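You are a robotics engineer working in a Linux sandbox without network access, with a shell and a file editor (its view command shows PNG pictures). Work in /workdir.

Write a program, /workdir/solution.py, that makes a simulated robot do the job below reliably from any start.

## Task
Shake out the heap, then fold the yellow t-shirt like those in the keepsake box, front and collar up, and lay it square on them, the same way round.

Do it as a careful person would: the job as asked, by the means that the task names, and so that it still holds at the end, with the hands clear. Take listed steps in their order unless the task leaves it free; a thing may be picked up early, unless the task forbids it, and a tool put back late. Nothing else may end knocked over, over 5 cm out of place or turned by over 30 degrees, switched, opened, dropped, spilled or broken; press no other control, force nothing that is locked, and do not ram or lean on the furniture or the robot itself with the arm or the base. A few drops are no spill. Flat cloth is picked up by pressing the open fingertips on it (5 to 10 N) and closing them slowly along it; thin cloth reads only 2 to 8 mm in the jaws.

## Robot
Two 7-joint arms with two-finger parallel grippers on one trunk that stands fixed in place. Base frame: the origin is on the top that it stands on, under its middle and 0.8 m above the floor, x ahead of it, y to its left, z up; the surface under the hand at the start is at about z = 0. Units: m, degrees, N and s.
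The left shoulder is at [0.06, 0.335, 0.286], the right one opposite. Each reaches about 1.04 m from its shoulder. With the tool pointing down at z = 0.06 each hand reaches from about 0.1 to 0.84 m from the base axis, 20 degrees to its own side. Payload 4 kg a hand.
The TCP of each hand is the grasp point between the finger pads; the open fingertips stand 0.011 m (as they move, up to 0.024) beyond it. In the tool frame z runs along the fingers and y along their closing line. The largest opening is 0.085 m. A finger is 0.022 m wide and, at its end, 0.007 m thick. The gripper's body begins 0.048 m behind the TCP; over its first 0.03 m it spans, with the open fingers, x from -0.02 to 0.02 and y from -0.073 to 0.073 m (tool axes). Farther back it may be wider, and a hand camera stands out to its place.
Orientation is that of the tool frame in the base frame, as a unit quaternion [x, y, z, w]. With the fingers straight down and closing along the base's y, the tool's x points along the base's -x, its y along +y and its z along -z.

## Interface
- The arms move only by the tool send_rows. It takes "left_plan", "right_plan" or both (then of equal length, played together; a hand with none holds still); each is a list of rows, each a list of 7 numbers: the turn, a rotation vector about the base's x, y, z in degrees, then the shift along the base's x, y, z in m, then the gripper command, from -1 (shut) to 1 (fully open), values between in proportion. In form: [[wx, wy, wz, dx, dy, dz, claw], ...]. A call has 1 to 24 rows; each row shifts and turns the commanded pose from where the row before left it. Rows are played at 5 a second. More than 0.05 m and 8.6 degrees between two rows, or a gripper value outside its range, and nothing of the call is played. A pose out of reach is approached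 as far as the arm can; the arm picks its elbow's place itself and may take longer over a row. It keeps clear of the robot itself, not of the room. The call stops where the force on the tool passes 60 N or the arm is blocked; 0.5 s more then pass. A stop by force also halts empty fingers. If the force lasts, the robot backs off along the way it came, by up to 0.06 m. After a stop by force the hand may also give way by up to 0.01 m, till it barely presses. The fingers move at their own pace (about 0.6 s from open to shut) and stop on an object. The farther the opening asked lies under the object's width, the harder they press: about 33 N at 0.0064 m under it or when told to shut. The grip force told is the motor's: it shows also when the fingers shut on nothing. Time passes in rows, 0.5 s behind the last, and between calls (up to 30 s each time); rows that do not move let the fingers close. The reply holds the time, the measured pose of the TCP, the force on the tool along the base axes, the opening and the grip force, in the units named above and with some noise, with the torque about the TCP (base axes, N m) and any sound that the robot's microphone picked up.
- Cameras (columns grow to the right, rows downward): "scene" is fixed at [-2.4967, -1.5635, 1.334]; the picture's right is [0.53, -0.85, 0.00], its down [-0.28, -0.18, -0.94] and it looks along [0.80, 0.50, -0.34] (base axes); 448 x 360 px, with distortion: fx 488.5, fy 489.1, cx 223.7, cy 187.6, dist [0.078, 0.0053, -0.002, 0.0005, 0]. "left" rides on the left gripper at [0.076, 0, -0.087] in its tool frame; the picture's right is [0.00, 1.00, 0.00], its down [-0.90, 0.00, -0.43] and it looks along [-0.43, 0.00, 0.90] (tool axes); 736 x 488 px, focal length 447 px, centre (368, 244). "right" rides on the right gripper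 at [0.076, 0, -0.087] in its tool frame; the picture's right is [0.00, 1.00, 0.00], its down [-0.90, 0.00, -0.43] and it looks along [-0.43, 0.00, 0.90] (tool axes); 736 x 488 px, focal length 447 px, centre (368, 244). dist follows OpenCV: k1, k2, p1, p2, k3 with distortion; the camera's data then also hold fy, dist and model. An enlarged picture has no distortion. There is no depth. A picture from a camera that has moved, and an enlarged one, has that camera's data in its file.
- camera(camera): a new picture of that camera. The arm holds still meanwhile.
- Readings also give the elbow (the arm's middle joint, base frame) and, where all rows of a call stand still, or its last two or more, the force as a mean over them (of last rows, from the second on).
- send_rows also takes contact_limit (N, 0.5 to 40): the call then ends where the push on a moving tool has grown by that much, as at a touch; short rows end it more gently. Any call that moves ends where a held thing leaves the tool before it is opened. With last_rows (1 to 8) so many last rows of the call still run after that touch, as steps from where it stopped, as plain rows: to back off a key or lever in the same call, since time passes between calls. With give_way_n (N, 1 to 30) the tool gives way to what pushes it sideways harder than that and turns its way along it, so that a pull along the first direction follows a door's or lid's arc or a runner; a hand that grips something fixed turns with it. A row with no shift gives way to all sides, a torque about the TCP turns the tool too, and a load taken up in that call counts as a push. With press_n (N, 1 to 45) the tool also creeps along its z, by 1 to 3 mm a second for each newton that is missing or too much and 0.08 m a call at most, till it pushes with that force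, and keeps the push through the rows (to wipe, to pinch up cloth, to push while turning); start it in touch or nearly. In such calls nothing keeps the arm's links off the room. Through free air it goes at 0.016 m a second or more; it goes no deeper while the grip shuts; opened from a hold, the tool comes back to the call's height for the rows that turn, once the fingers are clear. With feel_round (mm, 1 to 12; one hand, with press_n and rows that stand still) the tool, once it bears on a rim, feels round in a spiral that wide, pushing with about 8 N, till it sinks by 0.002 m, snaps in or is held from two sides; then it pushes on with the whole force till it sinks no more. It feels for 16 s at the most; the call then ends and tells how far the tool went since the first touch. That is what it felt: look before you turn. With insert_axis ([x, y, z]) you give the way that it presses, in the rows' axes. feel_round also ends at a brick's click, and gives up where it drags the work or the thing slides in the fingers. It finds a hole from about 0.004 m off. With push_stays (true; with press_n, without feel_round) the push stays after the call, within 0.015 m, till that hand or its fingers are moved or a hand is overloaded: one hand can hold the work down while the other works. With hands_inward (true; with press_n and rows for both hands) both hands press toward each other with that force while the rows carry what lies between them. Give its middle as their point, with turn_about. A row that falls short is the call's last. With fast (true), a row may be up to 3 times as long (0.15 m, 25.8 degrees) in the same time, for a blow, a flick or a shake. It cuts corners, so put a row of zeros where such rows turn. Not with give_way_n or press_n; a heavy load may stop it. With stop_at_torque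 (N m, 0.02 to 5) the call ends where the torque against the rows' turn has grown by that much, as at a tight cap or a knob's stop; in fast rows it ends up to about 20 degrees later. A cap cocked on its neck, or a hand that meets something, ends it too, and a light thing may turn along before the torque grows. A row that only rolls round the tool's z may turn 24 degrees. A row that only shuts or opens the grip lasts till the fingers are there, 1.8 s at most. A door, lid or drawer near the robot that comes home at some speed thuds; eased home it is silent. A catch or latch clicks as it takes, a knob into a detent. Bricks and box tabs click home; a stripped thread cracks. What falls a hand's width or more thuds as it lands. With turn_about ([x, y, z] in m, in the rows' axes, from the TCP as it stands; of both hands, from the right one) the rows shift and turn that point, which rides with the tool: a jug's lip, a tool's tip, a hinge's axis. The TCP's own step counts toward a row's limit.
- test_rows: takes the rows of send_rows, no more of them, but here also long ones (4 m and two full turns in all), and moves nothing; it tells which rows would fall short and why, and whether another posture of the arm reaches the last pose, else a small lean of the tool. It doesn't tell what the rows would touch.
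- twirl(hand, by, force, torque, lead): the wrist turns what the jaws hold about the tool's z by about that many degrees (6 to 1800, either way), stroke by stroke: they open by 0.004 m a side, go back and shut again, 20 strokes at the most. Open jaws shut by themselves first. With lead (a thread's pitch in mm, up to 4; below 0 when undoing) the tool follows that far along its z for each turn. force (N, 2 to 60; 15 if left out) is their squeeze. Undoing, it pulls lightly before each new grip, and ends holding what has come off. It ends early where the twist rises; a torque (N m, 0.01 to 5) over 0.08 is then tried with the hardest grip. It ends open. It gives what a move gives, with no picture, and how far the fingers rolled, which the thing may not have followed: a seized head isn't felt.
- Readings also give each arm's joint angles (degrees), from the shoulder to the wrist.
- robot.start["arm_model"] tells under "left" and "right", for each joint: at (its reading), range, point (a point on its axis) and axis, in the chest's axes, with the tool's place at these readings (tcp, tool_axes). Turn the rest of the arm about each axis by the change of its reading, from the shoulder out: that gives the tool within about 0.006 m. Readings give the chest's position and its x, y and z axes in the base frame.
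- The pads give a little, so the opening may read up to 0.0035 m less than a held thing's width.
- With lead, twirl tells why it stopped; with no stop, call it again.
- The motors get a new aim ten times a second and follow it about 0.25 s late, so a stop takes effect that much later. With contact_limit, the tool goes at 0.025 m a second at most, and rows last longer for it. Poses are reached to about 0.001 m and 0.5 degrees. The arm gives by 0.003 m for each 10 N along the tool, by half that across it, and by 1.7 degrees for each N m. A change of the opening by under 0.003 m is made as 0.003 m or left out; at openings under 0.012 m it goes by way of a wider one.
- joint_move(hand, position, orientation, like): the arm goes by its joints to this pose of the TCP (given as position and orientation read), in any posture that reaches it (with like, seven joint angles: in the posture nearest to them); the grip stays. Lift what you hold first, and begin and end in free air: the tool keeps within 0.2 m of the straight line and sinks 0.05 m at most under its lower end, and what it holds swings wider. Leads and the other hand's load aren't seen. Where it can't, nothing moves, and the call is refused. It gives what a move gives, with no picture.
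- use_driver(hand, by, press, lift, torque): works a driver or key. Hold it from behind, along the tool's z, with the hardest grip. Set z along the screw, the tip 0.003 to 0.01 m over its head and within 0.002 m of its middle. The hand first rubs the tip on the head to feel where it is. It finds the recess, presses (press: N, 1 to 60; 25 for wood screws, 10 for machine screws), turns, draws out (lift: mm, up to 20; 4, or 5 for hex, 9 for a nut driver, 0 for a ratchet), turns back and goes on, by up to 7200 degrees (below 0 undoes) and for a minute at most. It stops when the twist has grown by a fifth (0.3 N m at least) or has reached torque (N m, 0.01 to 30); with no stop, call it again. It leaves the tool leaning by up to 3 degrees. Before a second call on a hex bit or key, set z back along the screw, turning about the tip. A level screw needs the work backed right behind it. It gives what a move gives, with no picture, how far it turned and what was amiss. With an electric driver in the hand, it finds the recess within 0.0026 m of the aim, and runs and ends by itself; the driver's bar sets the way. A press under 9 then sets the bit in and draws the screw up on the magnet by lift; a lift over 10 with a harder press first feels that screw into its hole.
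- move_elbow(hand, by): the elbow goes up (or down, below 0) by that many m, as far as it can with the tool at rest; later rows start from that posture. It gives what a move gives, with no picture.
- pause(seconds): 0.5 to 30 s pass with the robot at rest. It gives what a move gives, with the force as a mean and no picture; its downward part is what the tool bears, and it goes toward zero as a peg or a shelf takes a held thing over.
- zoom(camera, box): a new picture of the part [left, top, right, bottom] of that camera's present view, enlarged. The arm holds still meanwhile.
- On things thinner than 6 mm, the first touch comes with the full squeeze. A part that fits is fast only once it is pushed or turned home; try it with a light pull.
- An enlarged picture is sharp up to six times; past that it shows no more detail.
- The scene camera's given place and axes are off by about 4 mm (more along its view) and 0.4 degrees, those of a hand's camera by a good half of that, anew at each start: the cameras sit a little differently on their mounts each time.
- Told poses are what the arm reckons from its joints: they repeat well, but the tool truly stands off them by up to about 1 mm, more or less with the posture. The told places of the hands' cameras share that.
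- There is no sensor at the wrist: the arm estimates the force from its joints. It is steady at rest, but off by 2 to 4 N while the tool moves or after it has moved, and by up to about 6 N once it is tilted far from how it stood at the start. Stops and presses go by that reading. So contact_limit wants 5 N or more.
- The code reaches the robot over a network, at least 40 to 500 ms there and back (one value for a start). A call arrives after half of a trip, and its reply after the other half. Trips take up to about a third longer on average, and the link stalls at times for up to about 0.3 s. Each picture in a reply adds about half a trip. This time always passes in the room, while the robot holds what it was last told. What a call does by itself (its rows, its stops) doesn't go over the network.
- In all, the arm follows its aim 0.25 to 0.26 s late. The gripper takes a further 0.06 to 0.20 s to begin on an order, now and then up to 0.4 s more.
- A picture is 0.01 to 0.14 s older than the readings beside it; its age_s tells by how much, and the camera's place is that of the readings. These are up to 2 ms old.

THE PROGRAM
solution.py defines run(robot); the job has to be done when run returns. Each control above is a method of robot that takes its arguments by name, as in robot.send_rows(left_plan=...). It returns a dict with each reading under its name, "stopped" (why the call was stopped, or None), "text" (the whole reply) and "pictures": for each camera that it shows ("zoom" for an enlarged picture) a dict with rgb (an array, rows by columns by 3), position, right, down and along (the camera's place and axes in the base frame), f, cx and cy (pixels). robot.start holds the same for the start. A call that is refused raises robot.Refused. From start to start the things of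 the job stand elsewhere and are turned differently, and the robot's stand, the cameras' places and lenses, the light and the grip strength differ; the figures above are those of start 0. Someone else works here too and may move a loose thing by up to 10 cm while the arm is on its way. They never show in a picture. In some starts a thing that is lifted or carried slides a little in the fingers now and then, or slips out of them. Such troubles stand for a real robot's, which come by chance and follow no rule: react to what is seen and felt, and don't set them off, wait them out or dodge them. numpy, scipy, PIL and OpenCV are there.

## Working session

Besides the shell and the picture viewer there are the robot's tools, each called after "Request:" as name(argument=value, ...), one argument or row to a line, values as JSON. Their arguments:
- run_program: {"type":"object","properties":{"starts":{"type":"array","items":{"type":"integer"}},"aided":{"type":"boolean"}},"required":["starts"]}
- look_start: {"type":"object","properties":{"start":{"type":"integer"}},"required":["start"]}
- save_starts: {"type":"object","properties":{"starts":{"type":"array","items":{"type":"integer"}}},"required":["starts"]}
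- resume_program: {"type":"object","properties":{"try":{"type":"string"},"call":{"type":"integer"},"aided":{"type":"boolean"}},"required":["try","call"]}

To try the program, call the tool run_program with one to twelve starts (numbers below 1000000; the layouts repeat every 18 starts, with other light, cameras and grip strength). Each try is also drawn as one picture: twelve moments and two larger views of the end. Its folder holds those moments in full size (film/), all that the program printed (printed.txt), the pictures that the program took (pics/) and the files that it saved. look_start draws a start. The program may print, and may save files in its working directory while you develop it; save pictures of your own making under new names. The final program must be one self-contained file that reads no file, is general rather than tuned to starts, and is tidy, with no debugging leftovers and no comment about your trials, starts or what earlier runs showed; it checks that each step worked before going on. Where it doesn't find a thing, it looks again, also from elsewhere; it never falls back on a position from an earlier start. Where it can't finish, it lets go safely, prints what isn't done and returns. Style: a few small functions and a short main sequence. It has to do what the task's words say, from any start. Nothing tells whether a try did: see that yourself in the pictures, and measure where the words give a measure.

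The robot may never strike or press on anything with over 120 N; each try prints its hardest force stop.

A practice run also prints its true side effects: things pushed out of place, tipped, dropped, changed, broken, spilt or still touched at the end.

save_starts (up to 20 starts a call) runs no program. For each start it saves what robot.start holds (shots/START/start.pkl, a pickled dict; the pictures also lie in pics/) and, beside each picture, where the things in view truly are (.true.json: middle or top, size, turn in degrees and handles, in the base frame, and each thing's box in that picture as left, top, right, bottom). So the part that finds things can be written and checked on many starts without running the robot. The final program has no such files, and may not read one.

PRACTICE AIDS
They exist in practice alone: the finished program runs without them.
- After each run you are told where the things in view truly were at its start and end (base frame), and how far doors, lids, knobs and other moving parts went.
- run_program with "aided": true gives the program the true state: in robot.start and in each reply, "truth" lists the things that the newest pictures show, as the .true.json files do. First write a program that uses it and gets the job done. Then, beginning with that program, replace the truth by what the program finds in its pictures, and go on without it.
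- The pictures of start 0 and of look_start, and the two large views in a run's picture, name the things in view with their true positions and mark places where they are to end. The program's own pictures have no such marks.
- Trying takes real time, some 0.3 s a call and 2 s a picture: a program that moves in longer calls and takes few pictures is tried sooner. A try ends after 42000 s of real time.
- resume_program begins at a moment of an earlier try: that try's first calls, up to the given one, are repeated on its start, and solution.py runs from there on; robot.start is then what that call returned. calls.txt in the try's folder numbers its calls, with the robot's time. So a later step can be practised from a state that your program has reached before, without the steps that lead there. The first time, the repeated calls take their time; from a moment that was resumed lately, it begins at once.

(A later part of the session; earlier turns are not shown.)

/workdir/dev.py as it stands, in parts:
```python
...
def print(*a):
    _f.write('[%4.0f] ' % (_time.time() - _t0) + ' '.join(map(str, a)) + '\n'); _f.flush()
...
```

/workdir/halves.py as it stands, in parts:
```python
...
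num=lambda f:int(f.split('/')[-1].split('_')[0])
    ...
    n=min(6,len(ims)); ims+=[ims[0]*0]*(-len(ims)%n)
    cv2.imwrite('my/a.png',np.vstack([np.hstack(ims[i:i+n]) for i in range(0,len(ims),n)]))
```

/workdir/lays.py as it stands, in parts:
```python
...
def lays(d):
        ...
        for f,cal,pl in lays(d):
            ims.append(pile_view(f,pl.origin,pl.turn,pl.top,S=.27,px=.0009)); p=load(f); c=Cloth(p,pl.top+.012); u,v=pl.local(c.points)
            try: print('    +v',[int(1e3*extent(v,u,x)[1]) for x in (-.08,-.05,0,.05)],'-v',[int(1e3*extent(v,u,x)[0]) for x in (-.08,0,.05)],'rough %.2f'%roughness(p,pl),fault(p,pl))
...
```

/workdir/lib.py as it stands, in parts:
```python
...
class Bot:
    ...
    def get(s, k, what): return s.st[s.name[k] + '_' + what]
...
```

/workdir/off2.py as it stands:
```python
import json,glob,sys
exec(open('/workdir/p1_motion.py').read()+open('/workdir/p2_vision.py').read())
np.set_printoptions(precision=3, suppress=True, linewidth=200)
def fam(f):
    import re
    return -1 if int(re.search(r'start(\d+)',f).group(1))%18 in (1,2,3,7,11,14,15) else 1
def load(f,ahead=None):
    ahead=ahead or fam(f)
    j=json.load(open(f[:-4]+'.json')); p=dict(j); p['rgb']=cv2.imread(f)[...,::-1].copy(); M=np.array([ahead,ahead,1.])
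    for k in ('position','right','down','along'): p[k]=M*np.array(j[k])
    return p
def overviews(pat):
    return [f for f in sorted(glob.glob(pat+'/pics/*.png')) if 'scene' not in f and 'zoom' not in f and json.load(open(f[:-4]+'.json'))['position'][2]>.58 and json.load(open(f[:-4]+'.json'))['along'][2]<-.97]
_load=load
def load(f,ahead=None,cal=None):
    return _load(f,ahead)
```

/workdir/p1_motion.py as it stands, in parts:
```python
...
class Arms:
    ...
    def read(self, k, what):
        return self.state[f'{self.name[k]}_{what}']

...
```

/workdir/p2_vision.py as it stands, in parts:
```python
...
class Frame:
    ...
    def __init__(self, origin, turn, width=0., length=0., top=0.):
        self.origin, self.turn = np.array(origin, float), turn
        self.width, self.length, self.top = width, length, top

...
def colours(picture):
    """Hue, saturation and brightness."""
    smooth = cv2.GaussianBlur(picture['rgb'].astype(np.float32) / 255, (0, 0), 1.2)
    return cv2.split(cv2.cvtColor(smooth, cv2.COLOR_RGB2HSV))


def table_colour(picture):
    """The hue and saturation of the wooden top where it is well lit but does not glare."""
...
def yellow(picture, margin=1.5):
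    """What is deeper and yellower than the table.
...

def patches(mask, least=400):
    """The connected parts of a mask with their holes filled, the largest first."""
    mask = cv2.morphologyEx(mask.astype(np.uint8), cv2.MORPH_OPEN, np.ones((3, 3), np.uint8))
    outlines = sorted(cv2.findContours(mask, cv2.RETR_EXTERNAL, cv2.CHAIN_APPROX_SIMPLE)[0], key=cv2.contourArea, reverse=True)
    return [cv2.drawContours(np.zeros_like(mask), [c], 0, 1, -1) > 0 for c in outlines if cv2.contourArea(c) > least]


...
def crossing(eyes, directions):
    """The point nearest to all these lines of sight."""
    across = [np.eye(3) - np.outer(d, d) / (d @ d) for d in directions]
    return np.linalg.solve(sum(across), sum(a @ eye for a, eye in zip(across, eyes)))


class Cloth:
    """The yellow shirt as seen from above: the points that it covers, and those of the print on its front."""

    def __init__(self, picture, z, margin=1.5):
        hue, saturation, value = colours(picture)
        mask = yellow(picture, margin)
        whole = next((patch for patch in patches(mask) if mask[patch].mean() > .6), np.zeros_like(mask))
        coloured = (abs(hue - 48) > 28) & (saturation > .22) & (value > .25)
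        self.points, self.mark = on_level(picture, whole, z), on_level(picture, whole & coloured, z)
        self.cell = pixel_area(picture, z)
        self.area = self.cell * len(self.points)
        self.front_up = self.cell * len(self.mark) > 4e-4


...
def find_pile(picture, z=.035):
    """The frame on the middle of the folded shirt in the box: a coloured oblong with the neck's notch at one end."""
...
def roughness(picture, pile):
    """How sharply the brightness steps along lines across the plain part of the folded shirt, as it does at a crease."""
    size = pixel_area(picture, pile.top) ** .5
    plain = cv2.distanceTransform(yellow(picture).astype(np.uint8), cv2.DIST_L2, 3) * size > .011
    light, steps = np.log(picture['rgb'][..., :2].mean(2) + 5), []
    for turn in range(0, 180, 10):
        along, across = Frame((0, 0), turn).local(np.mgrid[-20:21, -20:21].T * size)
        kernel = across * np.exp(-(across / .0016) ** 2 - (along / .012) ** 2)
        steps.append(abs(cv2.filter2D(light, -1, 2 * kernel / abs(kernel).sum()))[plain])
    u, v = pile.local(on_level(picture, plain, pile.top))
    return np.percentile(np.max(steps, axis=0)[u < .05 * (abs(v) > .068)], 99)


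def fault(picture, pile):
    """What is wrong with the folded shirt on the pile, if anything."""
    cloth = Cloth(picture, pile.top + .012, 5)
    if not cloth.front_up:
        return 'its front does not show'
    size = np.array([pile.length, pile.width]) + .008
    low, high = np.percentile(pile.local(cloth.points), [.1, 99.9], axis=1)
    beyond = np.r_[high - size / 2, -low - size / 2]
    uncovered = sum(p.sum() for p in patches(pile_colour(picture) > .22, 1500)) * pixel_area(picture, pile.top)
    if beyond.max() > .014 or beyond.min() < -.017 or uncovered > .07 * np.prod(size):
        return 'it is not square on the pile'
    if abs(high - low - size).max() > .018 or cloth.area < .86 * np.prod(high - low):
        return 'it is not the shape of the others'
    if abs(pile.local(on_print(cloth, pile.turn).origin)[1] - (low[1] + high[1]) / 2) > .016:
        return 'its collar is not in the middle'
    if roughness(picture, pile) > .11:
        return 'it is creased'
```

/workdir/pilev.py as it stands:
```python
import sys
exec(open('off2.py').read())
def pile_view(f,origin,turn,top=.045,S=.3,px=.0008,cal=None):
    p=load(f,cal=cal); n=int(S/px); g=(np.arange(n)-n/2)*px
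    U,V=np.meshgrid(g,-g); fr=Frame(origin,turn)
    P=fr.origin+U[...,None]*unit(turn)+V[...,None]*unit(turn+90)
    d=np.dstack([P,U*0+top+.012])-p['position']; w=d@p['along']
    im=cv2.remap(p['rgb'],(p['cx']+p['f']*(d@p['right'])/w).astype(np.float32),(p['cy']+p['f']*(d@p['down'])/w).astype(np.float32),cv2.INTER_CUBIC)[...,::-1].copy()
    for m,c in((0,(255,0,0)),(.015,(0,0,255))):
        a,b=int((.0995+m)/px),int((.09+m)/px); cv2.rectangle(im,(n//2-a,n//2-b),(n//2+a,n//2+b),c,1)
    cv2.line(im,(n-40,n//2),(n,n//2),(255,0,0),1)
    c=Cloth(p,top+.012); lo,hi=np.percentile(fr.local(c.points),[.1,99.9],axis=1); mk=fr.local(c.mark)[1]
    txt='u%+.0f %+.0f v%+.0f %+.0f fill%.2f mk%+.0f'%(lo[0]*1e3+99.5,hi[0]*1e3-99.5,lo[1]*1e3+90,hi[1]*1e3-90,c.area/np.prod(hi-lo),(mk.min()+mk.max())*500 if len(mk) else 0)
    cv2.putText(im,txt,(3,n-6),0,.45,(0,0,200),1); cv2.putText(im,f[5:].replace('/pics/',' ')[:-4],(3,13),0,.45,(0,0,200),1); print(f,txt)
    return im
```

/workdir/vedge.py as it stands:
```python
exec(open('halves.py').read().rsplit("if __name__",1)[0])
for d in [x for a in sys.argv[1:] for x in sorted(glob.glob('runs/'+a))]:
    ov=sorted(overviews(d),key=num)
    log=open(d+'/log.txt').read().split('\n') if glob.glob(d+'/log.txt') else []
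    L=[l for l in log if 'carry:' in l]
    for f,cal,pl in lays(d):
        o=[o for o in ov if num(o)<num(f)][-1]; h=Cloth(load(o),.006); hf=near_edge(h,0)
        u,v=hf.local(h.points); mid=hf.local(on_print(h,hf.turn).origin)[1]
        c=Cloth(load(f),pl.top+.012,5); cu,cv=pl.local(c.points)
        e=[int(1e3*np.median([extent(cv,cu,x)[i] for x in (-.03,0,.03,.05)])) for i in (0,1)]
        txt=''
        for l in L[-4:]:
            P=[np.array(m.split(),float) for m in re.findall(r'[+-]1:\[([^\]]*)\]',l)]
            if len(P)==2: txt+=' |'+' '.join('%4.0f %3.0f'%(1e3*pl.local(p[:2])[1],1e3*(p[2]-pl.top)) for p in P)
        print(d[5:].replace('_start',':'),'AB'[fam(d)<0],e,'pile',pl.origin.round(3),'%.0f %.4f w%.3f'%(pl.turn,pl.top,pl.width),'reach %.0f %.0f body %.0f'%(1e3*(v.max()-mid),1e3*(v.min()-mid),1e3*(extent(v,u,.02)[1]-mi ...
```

```bash
cd /workdir && ls shots | head -30; python3 - <<'EOF'
import json,glob
for s in sorted(glob.glob('shots/*'),key=lambda s:int(s.split('/')[1]))[:18]:
    out={}
    for f in glob.glob(s+'/pics/*.true.json'):
        j=json.load(open(f))
        T=j if isinstance(j,list) else j.get('things',j)
        for t in T:
            if any(w in json.dumps(t.get('name','')) for w in ('pile','folded','keepsake','blue')): out[t['name']]={k:v for k,v in t.items() if k not in('box','name')}
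    print(s,json.dumps(out)[:420])
EOF
cat > sweep.py <<'EOF'
exec(open('halves.py').read().rsplit("if __name__",1)[0])
def pairs(d):
    near='left' if fam(d)>0 else 'right'
    fs=[f for f in sorted(glob.glob(d+'/pics/*_%s.png'%near),key=num) if '/000_' not in f]
    seen=[]
    for f in fs:
        j=json.load(open(f[:-4]+'.json'))
        if j['along'][2]>-.95 or abs(j['position'][2]-.45)>.02: continue
        p=load(f); pl=find_pile(p)
        if pl and Cloth(p,.05).area<.01: seen.append((num(f),p,pl))
    return [(a,b) for a,b in zip(seen,seen[1:]) if b[0]-a[0]<=3]
def top_view(picture, points, z):
    d = np.dstack([points, np.full(points.shape[:2], z)]) - picture['position']
    x, y = (np.float32(picture[c] + picture['f'] * (d @ picture[a]) / (d @ picture['along'])) for c, a in (('cx', 'right'), ('cy', 'down')))
    light = cv2.remap(np.log(picture['rgb'].mean(2, dtype=np.float32) + 5), x, y, cv2.INTER_LINEAR)
    return (cv2.GaussianBlur(light, (0, 0), 1) - cv2.GaussianBlur(light, (0, 0), 4)).ravel()
if __name__=='__main__':
  for d in [x for a in sys.argv[1:] for x in sorted(glob.glob('runs/'+a))]:
    for a,b in pairs(d):
        S=[a,b]; rim=crossing([s[1]['position'] for s in S],[np.r_[s[2].origin,s[2].top]-s[1]['position'] for s in S])
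        Z=np.arange(.02,.07,.0005); out=[]
        for R in (40,65):
            G=rim[:2]+np.mgrid[-R:R+1,-R:R+1].T*.001
            c=[np.corrcoef(top_view(a[1],G,z),top_view(b[1],G,z))[0,1] for z in Z]
            out+=['%.4f (%.2f)'%(Z[np.argmax(c)],max(c))]
        print(d[5:],'AB'[fam(d)<0],a[0],'old %.4f'%(rim[2]+.012),*out,'w %.3f l %.3f'%(a[2].width,a[2].length))
EOF
python3 sweep.py '035*' '036*' '034*'
```

```text
0
1
10
11
12
13
14
15
16
17
2
3
4
5
6
7
8
9
shots/0 {}
shots/1 {}
shots/2 {}
shots/3 {}
shots/4 {}
shots/5 {}
shots/6 {}
shots/7 {}
shots/8 {}
shots/9 {}
shots/10 {}
shots/11 {}
shots/12 {}
shots/13 {}
shots/14 {}
shots/15 {"folded blue t-shirt": {"centre": [0.021, -0.526, 0.034], "size": [0.18, 0.199, 0.02], "yaw": 91.0, "tilt": 0, "foot_top_z": [0.024, 0.045]}, "folded pink t-shirt": {"centre": [0.025, -0.519, 0.014], "size": [0.18, 0.199, 0.02], "yaw": 89.0, "tilt": 0, "foot_top_z": [0.002, 0.026]}}
shots/16 {}
shots/17 {}
035_start252 A 114 old 0.0465 0.0435 (0.92) 0.0420 (0.92) w 0.172 l 0.190
035_start253 B 125 old 0.0423 0.0410 (0.92) 0.0400 (0.91) w 0.173 l 0.190
035_start254 B 125 old 0.0391 0.0375 (0.95) 0.0360 (0.95) w 0.170 l 0.187
035_start254 B 219 old 0.0409 0.0400 (0.90) 0.0385 (0.91) w 0.170 l 0.187
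035_start255 B 123 old 0.0462 0.0440 (0.93) 0.0425 (0.93) w 0.173 l 0.190
035_start256 A 117 old 0.0464 0.0430 (0.92) 0.0415 (0.92) w 0.173 l 0.192
035_start258 A 115 old 0.0457 0.0425 (0.87) 0.0410 (0.87) w 0.174 l 0.192
035_start260 A 116 old 0.0489 0.0480 (0.91) 0.0465 (0.91) w 0.177 l 0.194
035_start266 B 124 old 0.0415 0.0405 (0.91) 0.0385 (0.90) w 0.172 l 0.188
035_start267 B 123 old 0.0459 0.0415 (0.85) 0.0400 (0.85) w 0.171 l 0.189
036_start272 B 264 old 0.0386 0.0385 (0.94) 0.0370 (0.92) w 0.171 l 0.188
036_start273 B 251 old 0.0451 0.0440 (0.92) 0.0425 (0.91) w 0.174 l 0.191
036_start273 B 299 old 0.0463 0.0430 (0.90) 0.0415 (0.90) w 0.175 l 0.191
036_start275 A 287 old 0.0430 0.0395 (0.94) 0.0380 (0.93) w 0.173 l 0.189
036_start275 A 389 old 0.0425 0.0410 (0.92) 0.0390 (0.91) w 0.172 l 0.189
036_start277 B 233 old 0.0431 0.0410 (0.84) 0.0390 (0.85) w 0.170 l 0.188
036_start277 B 281 old 0.0432 0.0415 (0.84) 0.0395 (0.85) w 0.170 l 0.188
036_start279 A 227 old 0.0417 0.0390 (0.89) 0.0370 (0.90) w 0.172 l 0.189
036_start280 A 262 old 0.0400 0.0365 (0.93) 0.0355 (0.93) w 0.170 l 0.187
036_start280 A 309 old 0.0387 0.0375 (0.88) 0.0360 (0.90) w 0.170 l 0.186
036_start281 B 234 old 0.0482 0.0460 (0.89) 0.0445 (0.89) w 0.175 l 0.191
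036_start281 B 282 old 0.0494 0.0470 (0.85) 0.0450 (0.86) w 0.174 l 0.191
036_start282 A 255 old 0.0417 0.0370 (0.91) 0.0355 (0.91) w 0.171 l 0.188
036_start282 A 302 old 0.0420 0.0380 (0.90) 0.0365 (0.89) w 0.171 l 0.188
036_start283 A 229 old 0.0402 0.0395 (0.90) 0.0380 (0.91) w 0.170 l 0.189
036_start283 A 306 old 0.0420 0.0400 (0.93) 0.0385 (0.92) w 0.170 l 0.189
036_start284 B 236 old 0.0446 0.0450 (0.87) 0.0430 (0.88) w 0.174 l 0.192
036_start284 B 284 old 0.0490 0.0445 (0.84) 0.0425 (0.85) w 0.174 l 0.193
036_start286 A 229 old 0.0422 0.0405 (0.92) 0.0390 (0.91) w 0.172 l 0.188
036_start286 A 277 old 0.0437 0.0405 (0.91) 0.0395 (0.91) w 0.172 l 0.188
036_start287 A 229 old 0.0420 0.0400 (0.87) 0.0380 (0.89) w 0.173 l 0.189
036_start287 A 277 old 0.0388 0.0390 (0.83) 0.0370 (0.86) w 0.172 l 0.189
034_start216 A 132 old 0.0431 0.0415 (0.90) 0.0395 (0.91) w 0.171 l 0.189
034_start236 B 134 old 0.0463 0.0420 (0.90) 0.0410 (0.90) w 0.174 l 0.191
034_start237 B 124 old 0.0423 0.0400 (0.88) 0.0380 (0.87) w 0.172 l 0.188
034_start238 A 115 old 0.0404 0.0370 (0.92) 0.0355 (0.92) w 0.173 l 0.191
034_start238 A 231 old 0.0453 0.0390 (0.92) 0.0375 (0.92) w 0.172 l 0.191
034_start239 A 114 old 0.0458 0.0430 (0.94) 0.0415 (0.93) w 0.173 l 0.190
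034_start239 A 284 old 0.0452 0.0425 (0.96) 0.0410 (0.95) w 0.173 l 0.191
034_start241 B 124 old 0.0456 0.0410 (0.95) 0.0395 (0.94) w 0.171 l 0.189
034_start241 B 240 old 0.0437 0.0415 (0.94) 0.0400 (0.92) w 0.171 l 0.188
034_start243 A 117 old 0.0485 0.0450 (0.91) 0.0435 (0.91) w 0.173 l 0.189
034_start244 A 114 old 0.0377 0.0360 (0.93) 0.0345 (0.93) w 0.170 l 0.186
034_start244 A 249 old 0.0393 0.0355 (0.93) 0.0340 (0.92) w 0.170 l 0.186
034_start245 B 172 old 0.0451 0.0415 (0.82) 0.0400 (0.85) w 0.173 l 0.189
034_start245 B 282 old 0.0488 0.0455 (0.85) 0.0440 (0.85) w 0.173 l 0.190
034_start247 A 122 old 0.0446 0.0425 (0.94) 0.0410 (0.94) w 0.174 l 0.190
034_start248 B 124 old 0.0470 0.0445 (0.95) 0.0430 (0.93) w 0.173 l 0.190
034_start250 A 113 old 0.0465 0.0460 (0.92) 0.0445 (0.92) w 0.175 l 0.191
034_start250 A 238 old 0.0515 0.0465 (0.94) 0.0450 (0.93) w 0.174 l 0.191
```

```bash
cd /workdir && grep -hE 'lift:[0-9]+ STOP' runs/034*/log.txt runs/036_start28*/log.txt | sed -E 's/ -1:.*//; s/^\[ *[0-9]*\] //; s/ gap/ g/; s/ q\[.*//' | cut -c1-220 | head -50
```

```text
lift:630 STOP stopped in row 3 (left hand): the force on the tool changed by as much as was asked; the commanded pose now lies on the row's line, as far along as the tool got t 55.5 +1:[0.138 0.179 0.007][-63 -7 13] F[-2
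lift:630 STOP stopped in row 2 (left hand): the force on the tool changed by as much as was asked; the commanded pose now lies on the row's line, as far along as the tool got t 314.0 +1:[0.114 0.576 0.053][77 0 0] F[-1.6
lift:630 STOP stopped in row 3 (left hand): the force on the tool changed by as much as was asked; the commanded pose now lies on the row's line, as far along as the tool got t 442.5 +1:[0.366 0.092 0.004][-38  0  0] F[-
lift:630 STOP stopped in row 3 (right hand): the force on the tool changed by as much as was asked; the commanded pose now lies on the row's line, as far along as the tool got t 99.5 +1:[0.079 0.187 0.01 ][-46 -6  6] F[-
lift:630 STOP stopped in row 2 (right hand): the force on the tool changed by as much as was asked; the commanded pose now lies on the row's line, as far along as the tool got t 403.8 +1:[0.023 0.598 0.051][73 0 0] F[-1.
lift:630 STOP stopped in row 3 (right hand): the force on the tool changed by as much as was asked; the commanded pose now lies on the row's line, as far along as the tool got t 536.4 +1:[ 0.266 0.056 -0.  ][-40  0  0] F
lift:630 STOP stopped in row 3 (right hand): the force on the tool changed by as much as was asked; the commanded pose now lies on the row's line, as far along as the tool got t 698.5 +1:[0.331 0.128 0.007][-28  0  0] F[
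lift:630 STOP stopped in row 3 (right hand): the force on the tool changed by as much as was asked; the commanded pose now lies on the row's line, as far along as the tool got t 97.1 +1:[0.056 0.167 0.007][-54 -5  7] F[-
lift:630 STOP stopped in row 2 (right hand): the force on the tool changed by as much as was asked; the commanded pose now lies on the row's line, as far along as the tool got t 361.8 +1:[0.03 0.596 0.047][71 0 0] F[0.4 
lift:630 STOP stopped in row 3 (right hand): the force on the tool changed by as much as was asked; the commanded pose now lies on the row's line, as far along as the tool got t 531.3 +1:[0.341 0.113 0.  ][-29  0  0] F[-
lift:630 STOP stopped in row 3 (right hand): the force on the tool changed by as much as was asked; the commanded pose now lies on the row's line, as far along as the tool got t 640.5 +1:[0.302 0.06 0.006][-37  0  0] F[-
lift:630 STOP stopped in row 3 (left hand): the force on the tool changed by as much as was asked; the commanded pose now lies on the row's line, as far along as the tool got t 56.2 +1:[0.179 0.105 0.008][-62  0  0] F[-0
lift:630 STOP stopped in row 2 (left hand): the force on the tool changed by as much as was asked; the commanded pose now lies on the row's line, as far along as the tool got t 290.8 +1:[0.126 0.606 0.048][77 0 0] F[0.9 
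lift:630 STOP stopped in row 3 (left hand): the force on the tool changed by as much as was asked; the commanded pose now lies on the row's line, as far along as the tool got t 54.7 +1:[0.156 0.18 0.01 ][-58 -8 12] F[0.1
lift:630 STOP stopped in row 3 (left hand): the force on the tool changed by as much as was asked; the commanded pose now lies on the row's line, as far along as the tool got t 257.9 +1:[0.317 0.112 0.009][-40  0  0] F[2
lift:630 STOP stopped in row 3 (left hand): the force on the tool changed by as much as was asked; the commanded pose now lies on the row's line, as far along as the tool got t 402.4 +1:[ 0.426 -0.091 0.001][-49  0  0] F
lift:630 STOP stopped in row 3 (right hand): the force on the tool changed by as much as was asked; the commanded pose now lies on the row's line, as far along as the tool got t 88.1 +1:[0.067 0.178 0.01 ][-50 -7  7] F[-
lift:630 STOP stopped in row 2 (right hand): the force on the tool changed by as much as was asked; the commanded pose now lies on the row's line, as far along as the tool got t 357.0 +1:[-0.001 0.588 0.051][77 0 0] F[ 0
lift:630 STOP stopped in row 3 (left hand): the force on the tool changed by as much as was asked; the commanded pose now lies on the row's line, as far along as the tool got t 63.5 +1:[0.128 0.147 0.007][-70 -4  9] F[-0
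lift:630 STOP stopped in row 2 (left hand): the force on the tool changed by as much as was asked; the commanded pose now lies on the row's line, as far along as the tool got t 331.2 +1:[0.06 0.592 0.051][90 0 0] F[-1.3 
lift:630 STOP stopped in row 3 (left hand): the force on the tool changed by as much as was asked; the commanded pose now lies on the row's line, as far along as the tool got t 489.6 +1:[ 0.34 -0.087 -0.  ][-56  0  0] F[
lift:630 STOP stopped in row 3 (left hand): the force on the tool changed by as much as was asked; the commanded pose now lies on the row's line, as far along as the tool got t 651.2 +1:[ 0.389 -0.078 0.001][-51  0  0] F
lift:630 STOP stopped in row 3 (left hand): the force on the tool changed by as much as was asked; the commanded pose now lies on the row's line, as far along as the tool got t 60.3 +1:[0.128 0.166 0.01 ][-68 -6 13] F[-1
lift:630 STOP stopped in row 2 (left hand): the force on the tool changed by as much as was asked; the commanded pose now lies on the row's line, as far along as the tool got t 311.8 +1:[0.054 0.637 0.049][91 0 0] F[0.2 
lift:630 STOP stopped in row 3 (right hand): the force on the tool changed by as much as was asked; the commanded pose now lies on the row's line, as far along as the tool got t 86.4 +1:[0.091 0.169 0.009][-47 -4  4] F[-
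lift:630 STOP stopped in row 3 (right hand): the force on the tool changed by as much as was asked; the commanded pose now lies on the row's line, as far along as the tool got t 185.6 +1:[0.345 0.104 0.004][-29  0  0] F[
lift:630 STOP stopped in row 2 (right hand): the force on the tool changed by as much as was asked; the commanded pose now lies on the row's line, as far along as the tool got t 442.0 +1:[0.018 0.598 0.049][74 0 0] F[ 0.
lift:630 STOP stopped in row 3 (left hand): the force on the tool changed by as much as was asked; the commanded pose now lies on the row's line, as far along as the tool got t 59.2 +1:[0.175 0.194 0.007][-50 -9 10] F[0.
lift:630 STOP stopped in row 2 (left hand): the force on the tool changed by as much as was asked; the commanded pose now lies on the row's line, as far along as the tool got t 325.2 +1:[0.123 0.589 0.049][77 0 0] F[1.9 
lift:630 STOP stopped in row 3 (left hand): the force on the tool changed by as much as was asked; the commanded pose now lies on the row's line, as far along as the tool got t 443.2 +1:[0.325 0.083 0.003][-43  0  0] F[0
lift:630 STOP stopped in row 3 (left hand): the force on the tool changed by as much as was asked; the commanded pose now lies on the row's line, as far along as the tool got t 619.3 +1:[ 0.407 -0.085 0.002][-50  0  0] F
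lift:630 STOP stopped in row 3 (right hand): the force on the tool changed by as much as was asked; the commanded pose now lies on the row's line, as far along as the tool got t 92.8 +1:[0.002 0.181 0.011][-67 -7 15] F[-
lift:630 STOP stopped in row 2 (right hand): the force on the tool changed by as much as was asked; the commanded pose now lies on the row's line, as far along as the tool got t 363.3 +1:[0.017 0.638 0.051][76 0 0] F[ 0.
lift:630 STOP stopped in row 3 (right hand): the force on the tool changed by as much as was asked; the commanded pose now lies on the row's line, as far along as the tool got t 478.2 +1:[0.279 0.027 0.005][-42  0  0] F[
lift:630 STOP stopped in row 3 (right hand): the force on the tool changed by as much as was asked; the commanded pose now lies on the row's line, as far along as the tool got t 616.5 +1:[ 0.34 -0.062 0.001][-44  0  0] F
lift:630 STOP stopped in row 3 (left hand): the force on the tool changed by as much as was asked; the commanded pose now lies on the row's line, as far along as the tool got t 57.8 +1:[0.198 0.135 0.011][-55 -1  1] F[-1
lift:630 STOP stopped in row 2 (left hand): the force on the tool changed by as much as was asked; the commanded pose now lies on the row's line, as far along as the tool got t 316.8 +1:[0.103 0.589 0.05 ][80 0 0] F[-1.7
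lift:664 STOP stopped in row 3 (left hand): the force on the tool changed by as much as was asked; the commanded pose now lies on the row's line, as far along as the tool got t 60.6 +1:[0.125 0.168 0.01 ][-68 -5 13] F[-1
lift:664 STOP stopped in row 3 (left hand): the force on the tool changed by as much as was asked; the commanded pose now lies on the row's line, as far along as the tool got t 363.4 +1:[ 0.383 -0.117 0.001][-54  0  0] F
lift:664 STOP stopped in row 3 (right hand): the force on the tool changed by as much as was asked; the commanded pose now lies on the row's line, as far along as the tool got t 88.6 +1:[0.085 0.166 0.007][-48 -4  4] F[-
lift:664 STOP stopped in row 3 (right hand): the force on the tool changed by as much as was asked; the commanded pose now lies on the row's line, as far along as the tool got t 224.3 +1:[ 0.342 -0.093 0.002][-47  0  0] 
lift:664 STOP stopped in row 3 (right hand): the force on the tool changed by as much as was asked; the commanded pose now lies on the row's line, as far along as the tool got t 348.0 +1:[ 0.337 -0.114 0.002][-48  0  0] 
lift:664 STOP stopped in row 3 (left hand): the force on the tool changed by as much as was asked; the commanded pose now lies on the row's line, as far along as the tool got t 56.3 +1:[0.155 0.171 0.008][-59 -6 10] F[-0
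lift:664 STOP stopped in row 3 (left hand): the force on the tool changed by as much as was asked; the commanded pose now lies on the row's line, as far along as the tool got t 195.5 +1:[ 0.406 -0.129 -0.001][-53  0  0] 
lift:664 STOP stopped in row 3 (left hand): the force on the tool changed by as much as was asked; the commanded pose now lies on the row's line, as far along as the tool got t 315.4 +1:[ 0.386 -0.125 0.  ][-55  0  0] F[
lift:664 STOP stopped in row 3 (left hand): the force on the tool changed by as much as was asked; the commanded pose now lies on the row's line, as far along as the tool got t 57.9 +1:[0.171 0.194 0.007][-51 -9 10] F[ 0
lift:664 STOP stopped in row 3 (left hand): the force on the tool changed by as much as was asked; the commanded pose now lies on the row's line, as far along as the tool got t 201.0 +1:[ 0.359 -0.153 0.  ][-58  0  0] F[
lift:664 STOP stopped in row 3 (left hand): the force on the tool changed by as much as was asked; the commanded pose now lies on the row's line, as far along as the tool got t 330.4 +1:[ 0.348 -0.148 0.001][-59  0  0] F
lift:664 STOP stopped in row 3 (right hand): the force on the tool changed by as much as was asked; the commanded pose now lies on the row's line, as far along as the tool got t 103.3 +1:[-0.001 0.181 0.011][-68 -7 16] F
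lift:664 STOP stopped in row 3 (left hand): the force on the tool changed by as much as was asked; the commanded pose now lies on the row's line, as far along as the tool got t 58.7 +1:[0.194 0.138 0.011][-55 -2  2] F[-1
```

```bash
cd /workdir && cp p1_motion.py my/p1_036.py && cp p2_vision.py my/p2_036.py && cp p3_steps.py my/p3_036.py
cat > boxseg.py <<'EOF'
exec(open('halves.py').read().rsplit("if __name__",1)[0])
ims=[]
for d in [x for a in sys.argv[1:] for x in sorted(glob.glob('runs/'+a))]:
    for f,cal,pl in lays(d):
        p=load(f); m=yellow(p,5); h,s,v=colours(p); im=p['rgb'][...,::-1].copy()
        cv2.drawContours(im,cv2.findContours(m.astype(np.uint8),cv2.RETR_LIST,cv2.CHAIN_APPROX_NONE)[0],-1,(255,0,0),1)
        big=patches(m)[0]; r,c=np.nonzero(big); r0,c0=int(r.mean()),int(c.mean())
        im=cv2.getRectSubPix(im,(300,300),(c0,r0)); cv2.putText(im,d[5:]+' %.0f %.2f'%table_colour(p),(2,12),0,.42,(0,0,255)); ims.append(im)
        print(d,f[-13:],np.round(table_colour(p),2),'shirt hue',np.percentile(h[big],[1,10,50,90]).round(),'sat',np.percentile(s[big],[1,10,50,90]).round(2),'val',np.percentile(v[big],[1,10,50,90]).round(2),fault(p,pl),'%.2f'%roughness(p,pl))
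n=min(4,len(ims)); ims+=[ims[0]*0]*(-len(ims)%n)
cv2.imwrite('my/a.png',np.vstack([np.hstack(ims[i:i+n]) for i in range(0,len(ims),n)]))
EOF
python3 boxseg.py 036_start277 036_start283 035_start252 036_start275 '034_start24*' 034_start216
```

```text
runs/036_start277 302_right.png [31.82  0.48] shirt hue [16. 38. 43. 45.] sat [0.2  0.51 0.71 0.78] val [0.26 0.42 0.76 0.94] it is not square on the pile 0.35
runs/036_start283 /327_left.png [31.2   0.45] shirt hue [14. 41. 44. 46.] sat [0.15 0.64 0.72 0.79] val [0.33 0.48 0.61 0.71] None 0.08
runs/035_start252 /137_left.png [31.23  0.39] shirt hue [11. 38. 40. 42.] sat [0.13 0.33 0.43 0.59] val [0.64 0.92 1.   1.  ] None 0.08
runs/036_start275 /410_left.png [36.15  0.42] shirt hue [16. 48. 49. 50.] sat [0.11 0.6  0.68 0.74] val [0.48 0.61 0.74 0.82] None 0.07
runs/034_start241 148_right.png [31.68  0.5 ] shirt hue [15. 40. 44. 45.] sat [0.21 0.54 0.72 0.79] val [0.26 0.49 0.72 0.86] it is not square on the pile 0.20
runs/034_start241 260_right.png [31.77  0.5 ] shirt hue [18. 39. 44. 45.] sat [0.23 0.46 0.7  0.8 ] val [0.24 0.3  0.73 0.88] it is not square on the pile 0.73
runs/034_start243 /139_left.png [32.43  0.48] shirt hue [15. 41. 44. 44.] sat [0.2  0.61 0.71 0.74] val [0.39 0.71 0.83 0.89] it is not square on the pile 0.07
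runs/034_start244 /136_left.png [33.67  0.4 ] shirt hue [14. 45. 46. 47.] sat [0.12 0.56 0.63 0.67] val [0.49 0.62 0.74 0.81] it is creased 0.16
runs/034_start244 /276_left.png [33.69  0.39] shirt hue [18. 45. 46. 47.] sat [0.13 0.54 0.63 0.67] val [0.51 0.66 0.79 0.88] it is not square on the pile 0.14
runs/034_start245 192_right.png [34.93  0.38] shirt hue [15. 47. 47. 48.] sat [0.1  0.51 0.59 0.64] val [0.6  0.78 0.94 0.99] None 0.06
runs/034_start245 301_right.png [34.91  0.38] shirt hue [14. 46. 47. 48.] sat [0.12 0.49 0.58 0.64] val [0.62 0.77 0.93 0.97] None 0.07
runs/034_start247 /146_left.png [34.66  0.4 ] shirt hue [14. 46. 47. 48.] sat [0.11 0.56 0.64 0.69] val [0.5  0.64 0.74 0.82] its collar is not in the middle 0.06
runs/034_start248 147_right.png [32.75  0.4 ] shirt hue [14. 44. 46. 46.] sat [0.12 0.58 0.64 0.66] val [0.49 0.64 0.74 0.78] None 0.05
runs/034_start216 /155_left.png [35.73  0.44] shirt hue [17. 46. 48. 49.] sat [0.14 0.6  0.73 0.79] val [0.38 0.5  0.62 0.75] it is not the shape of the others 0.30
```

View /workdir/my/a.png

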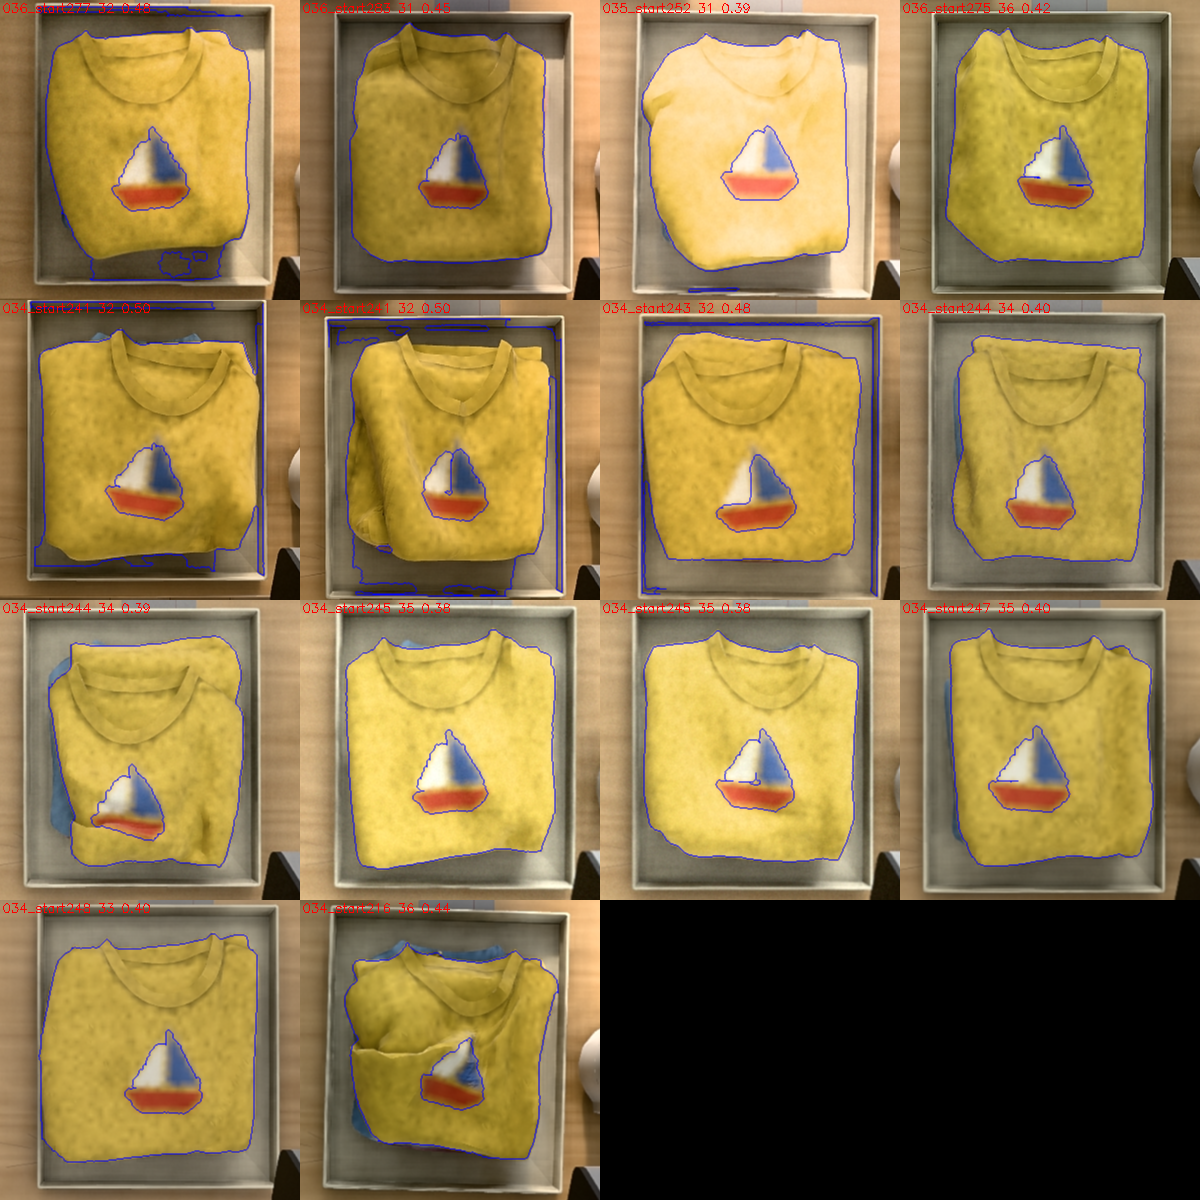

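```bash
cd /workdir && python3 - <<'EOF'
import re
p=open('p2_vision.py').read()
p=p.replace('''def patches(mask, least=400):''','''def yellow_in_box(picture):
    """The same without the box's pale floor, which looks yellow in the shirt's shade."""
    _, saturation, value = colours(picture)
    mask, depth = yellow(picture, 5), saturation * value
    return mask & (depth > .45 * np.median(np.r_[0, depth[mask]]))


def patches(mask, least=400):''')
p=p.replace('''    def __init__(self, picture, z, margin=1.5):
        hue, saturation, value = colours(picture)
        mask = yellow(picture, margin)
''','''    def __init__(self, picture, z, pick=yellow):
        hue, saturation, value = colours(picture)
        mask = pick(picture)
''')
p=p.replace("cv2.distanceTransform(yellow(picture)","cv2.distanceTransform(yellow_in_box(picture)")
p=p.replace("Cloth(picture, pile.top + .012, 5)","Cloth(picture, pile.top + .012, yellow_in_box)")
open('p2_vision.py','w').write(p)
EOF
sed -i 's/m=yellow(p,5)/m=yellow_in_box(p)/' boxseg.py; sed -i 's/pl.top+.012,5)/pl.top+.012,yellow_in_box)/' vedge.py
sed -i 's/c=Cloth(p,top+.012);/c=Cloth(p,top+.012,yellow_in_box);/' pilev.py; sed -i 's/c=Cloth(p,pl.top+.012);/c=Cloth(p,pl.top+.012,yellow_in_box);/' lays.py
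python3 boxseg.py 036_start277 036_start283 035_start252 036_start275 '034_start24*' 034_start216 034_start236
```

```text
runs/036_start277 302_right.png [31.82  0.48] shirt hue [16. 40. 43. 45.] sat [0.19 0.59 0.72 0.78] val [0.41 0.58 0.78 0.94] None 0.07
runs/036_start283 /327_left.png [31.2   0.45] shirt hue [14. 41. 44. 46.] sat [0.15 0.64 0.72 0.79] val [0.34 0.48 0.61 0.71] None 0.08
runs/035_start252 /137_left.png [31.23  0.39] shirt hue [11. 38. 40. 42.] sat [0.13 0.33 0.43 0.59] val [0.65 0.92 1.   1.  ] None 0.07
runs/036_start275 /410_left.png [36.15  0.42] shirt hue [16. 48. 49. 50.] sat [0.11 0.6  0.68 0.74] val [0.48 0.61 0.74 0.82] None 0.06
runs/034_start241 148_right.png [31.68  0.5 ] shirt hue [15. 42. 44. 45.] sat [0.2  0.63 0.72 0.79] val [0.38 0.57 0.73 0.86] None 0.09
runs/034_start241 260_right.png [31.77  0.5 ] shirt hue [16. 42. 44. 45.] sat [0.21 0.63 0.72 0.81] val [0.38 0.53 0.77 0.89] it is creased 0.23
runs/034_start243 /139_left.png [32.43  0.48] shirt hue [15. 42. 44. 44.] sat [0.2  0.63 0.71 0.74] val [0.49 0.72 0.83 0.89] None 0.05
runs/034_start244 /136_left.png [33.67  0.4 ] shirt hue [14. 45. 46. 47.] sat [0.12 0.56 0.63 0.67] val [0.49 0.62 0.74 0.81] it is creased 0.16
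runs/034_start244 /276_left.png [33.69  0.39] shirt hue [18. 45. 46. 47.] sat [0.13 0.54 0.63 0.67] val [0.52 0.66 0.79 0.88] it is not square on the pile 0.14
runs/034_start245 192_right.png [34.93  0.38] shirt hue [15. 47. 47. 48.] sat [0.1  0.51 0.59 0.64] val [0.6  0.78 0.95 0.99] None 0.06
runs/034_start245 301_right.png [34.91  0.38] shirt hue [14. 46. 47. 48.] sat [0.12 0.49 0.58 0.64] val [0.62 0.77 0.93 0.97] None 0.07
runs/034_start247 /146_left.png [34.66  0.4 ] shirt hue [14. 46. 47. 48.] sat [0.11 0.56 0.64 0.69] val [0.5  0.64 0.74 0.82] its collar is not in the middle 0.06
runs/034_start248 147_right.png [32.75  0.4 ] shirt hue [14. 45. 46. 46.] sat [0.12 0.58 0.64 0.66] val [0.5  0.64 0.74 0.78] None 0.05
runs/034_start216 /155_left.png [35.73  0.44] shirt hue [17. 46. 48. 49.] sat [0.14 0.6  0.73 0.79] val [0.39 0.5  0.62 0.75] it is not the shape of the others 0.29
runs/034_start236 156_right.png [28.65  0.38] shirt hue [12. 41. 43. 44.] sat [0.16 0.53 0.62 0.69] val [0.48 0.67 0.84 0.96] it is not the shape of the others 0.20
```

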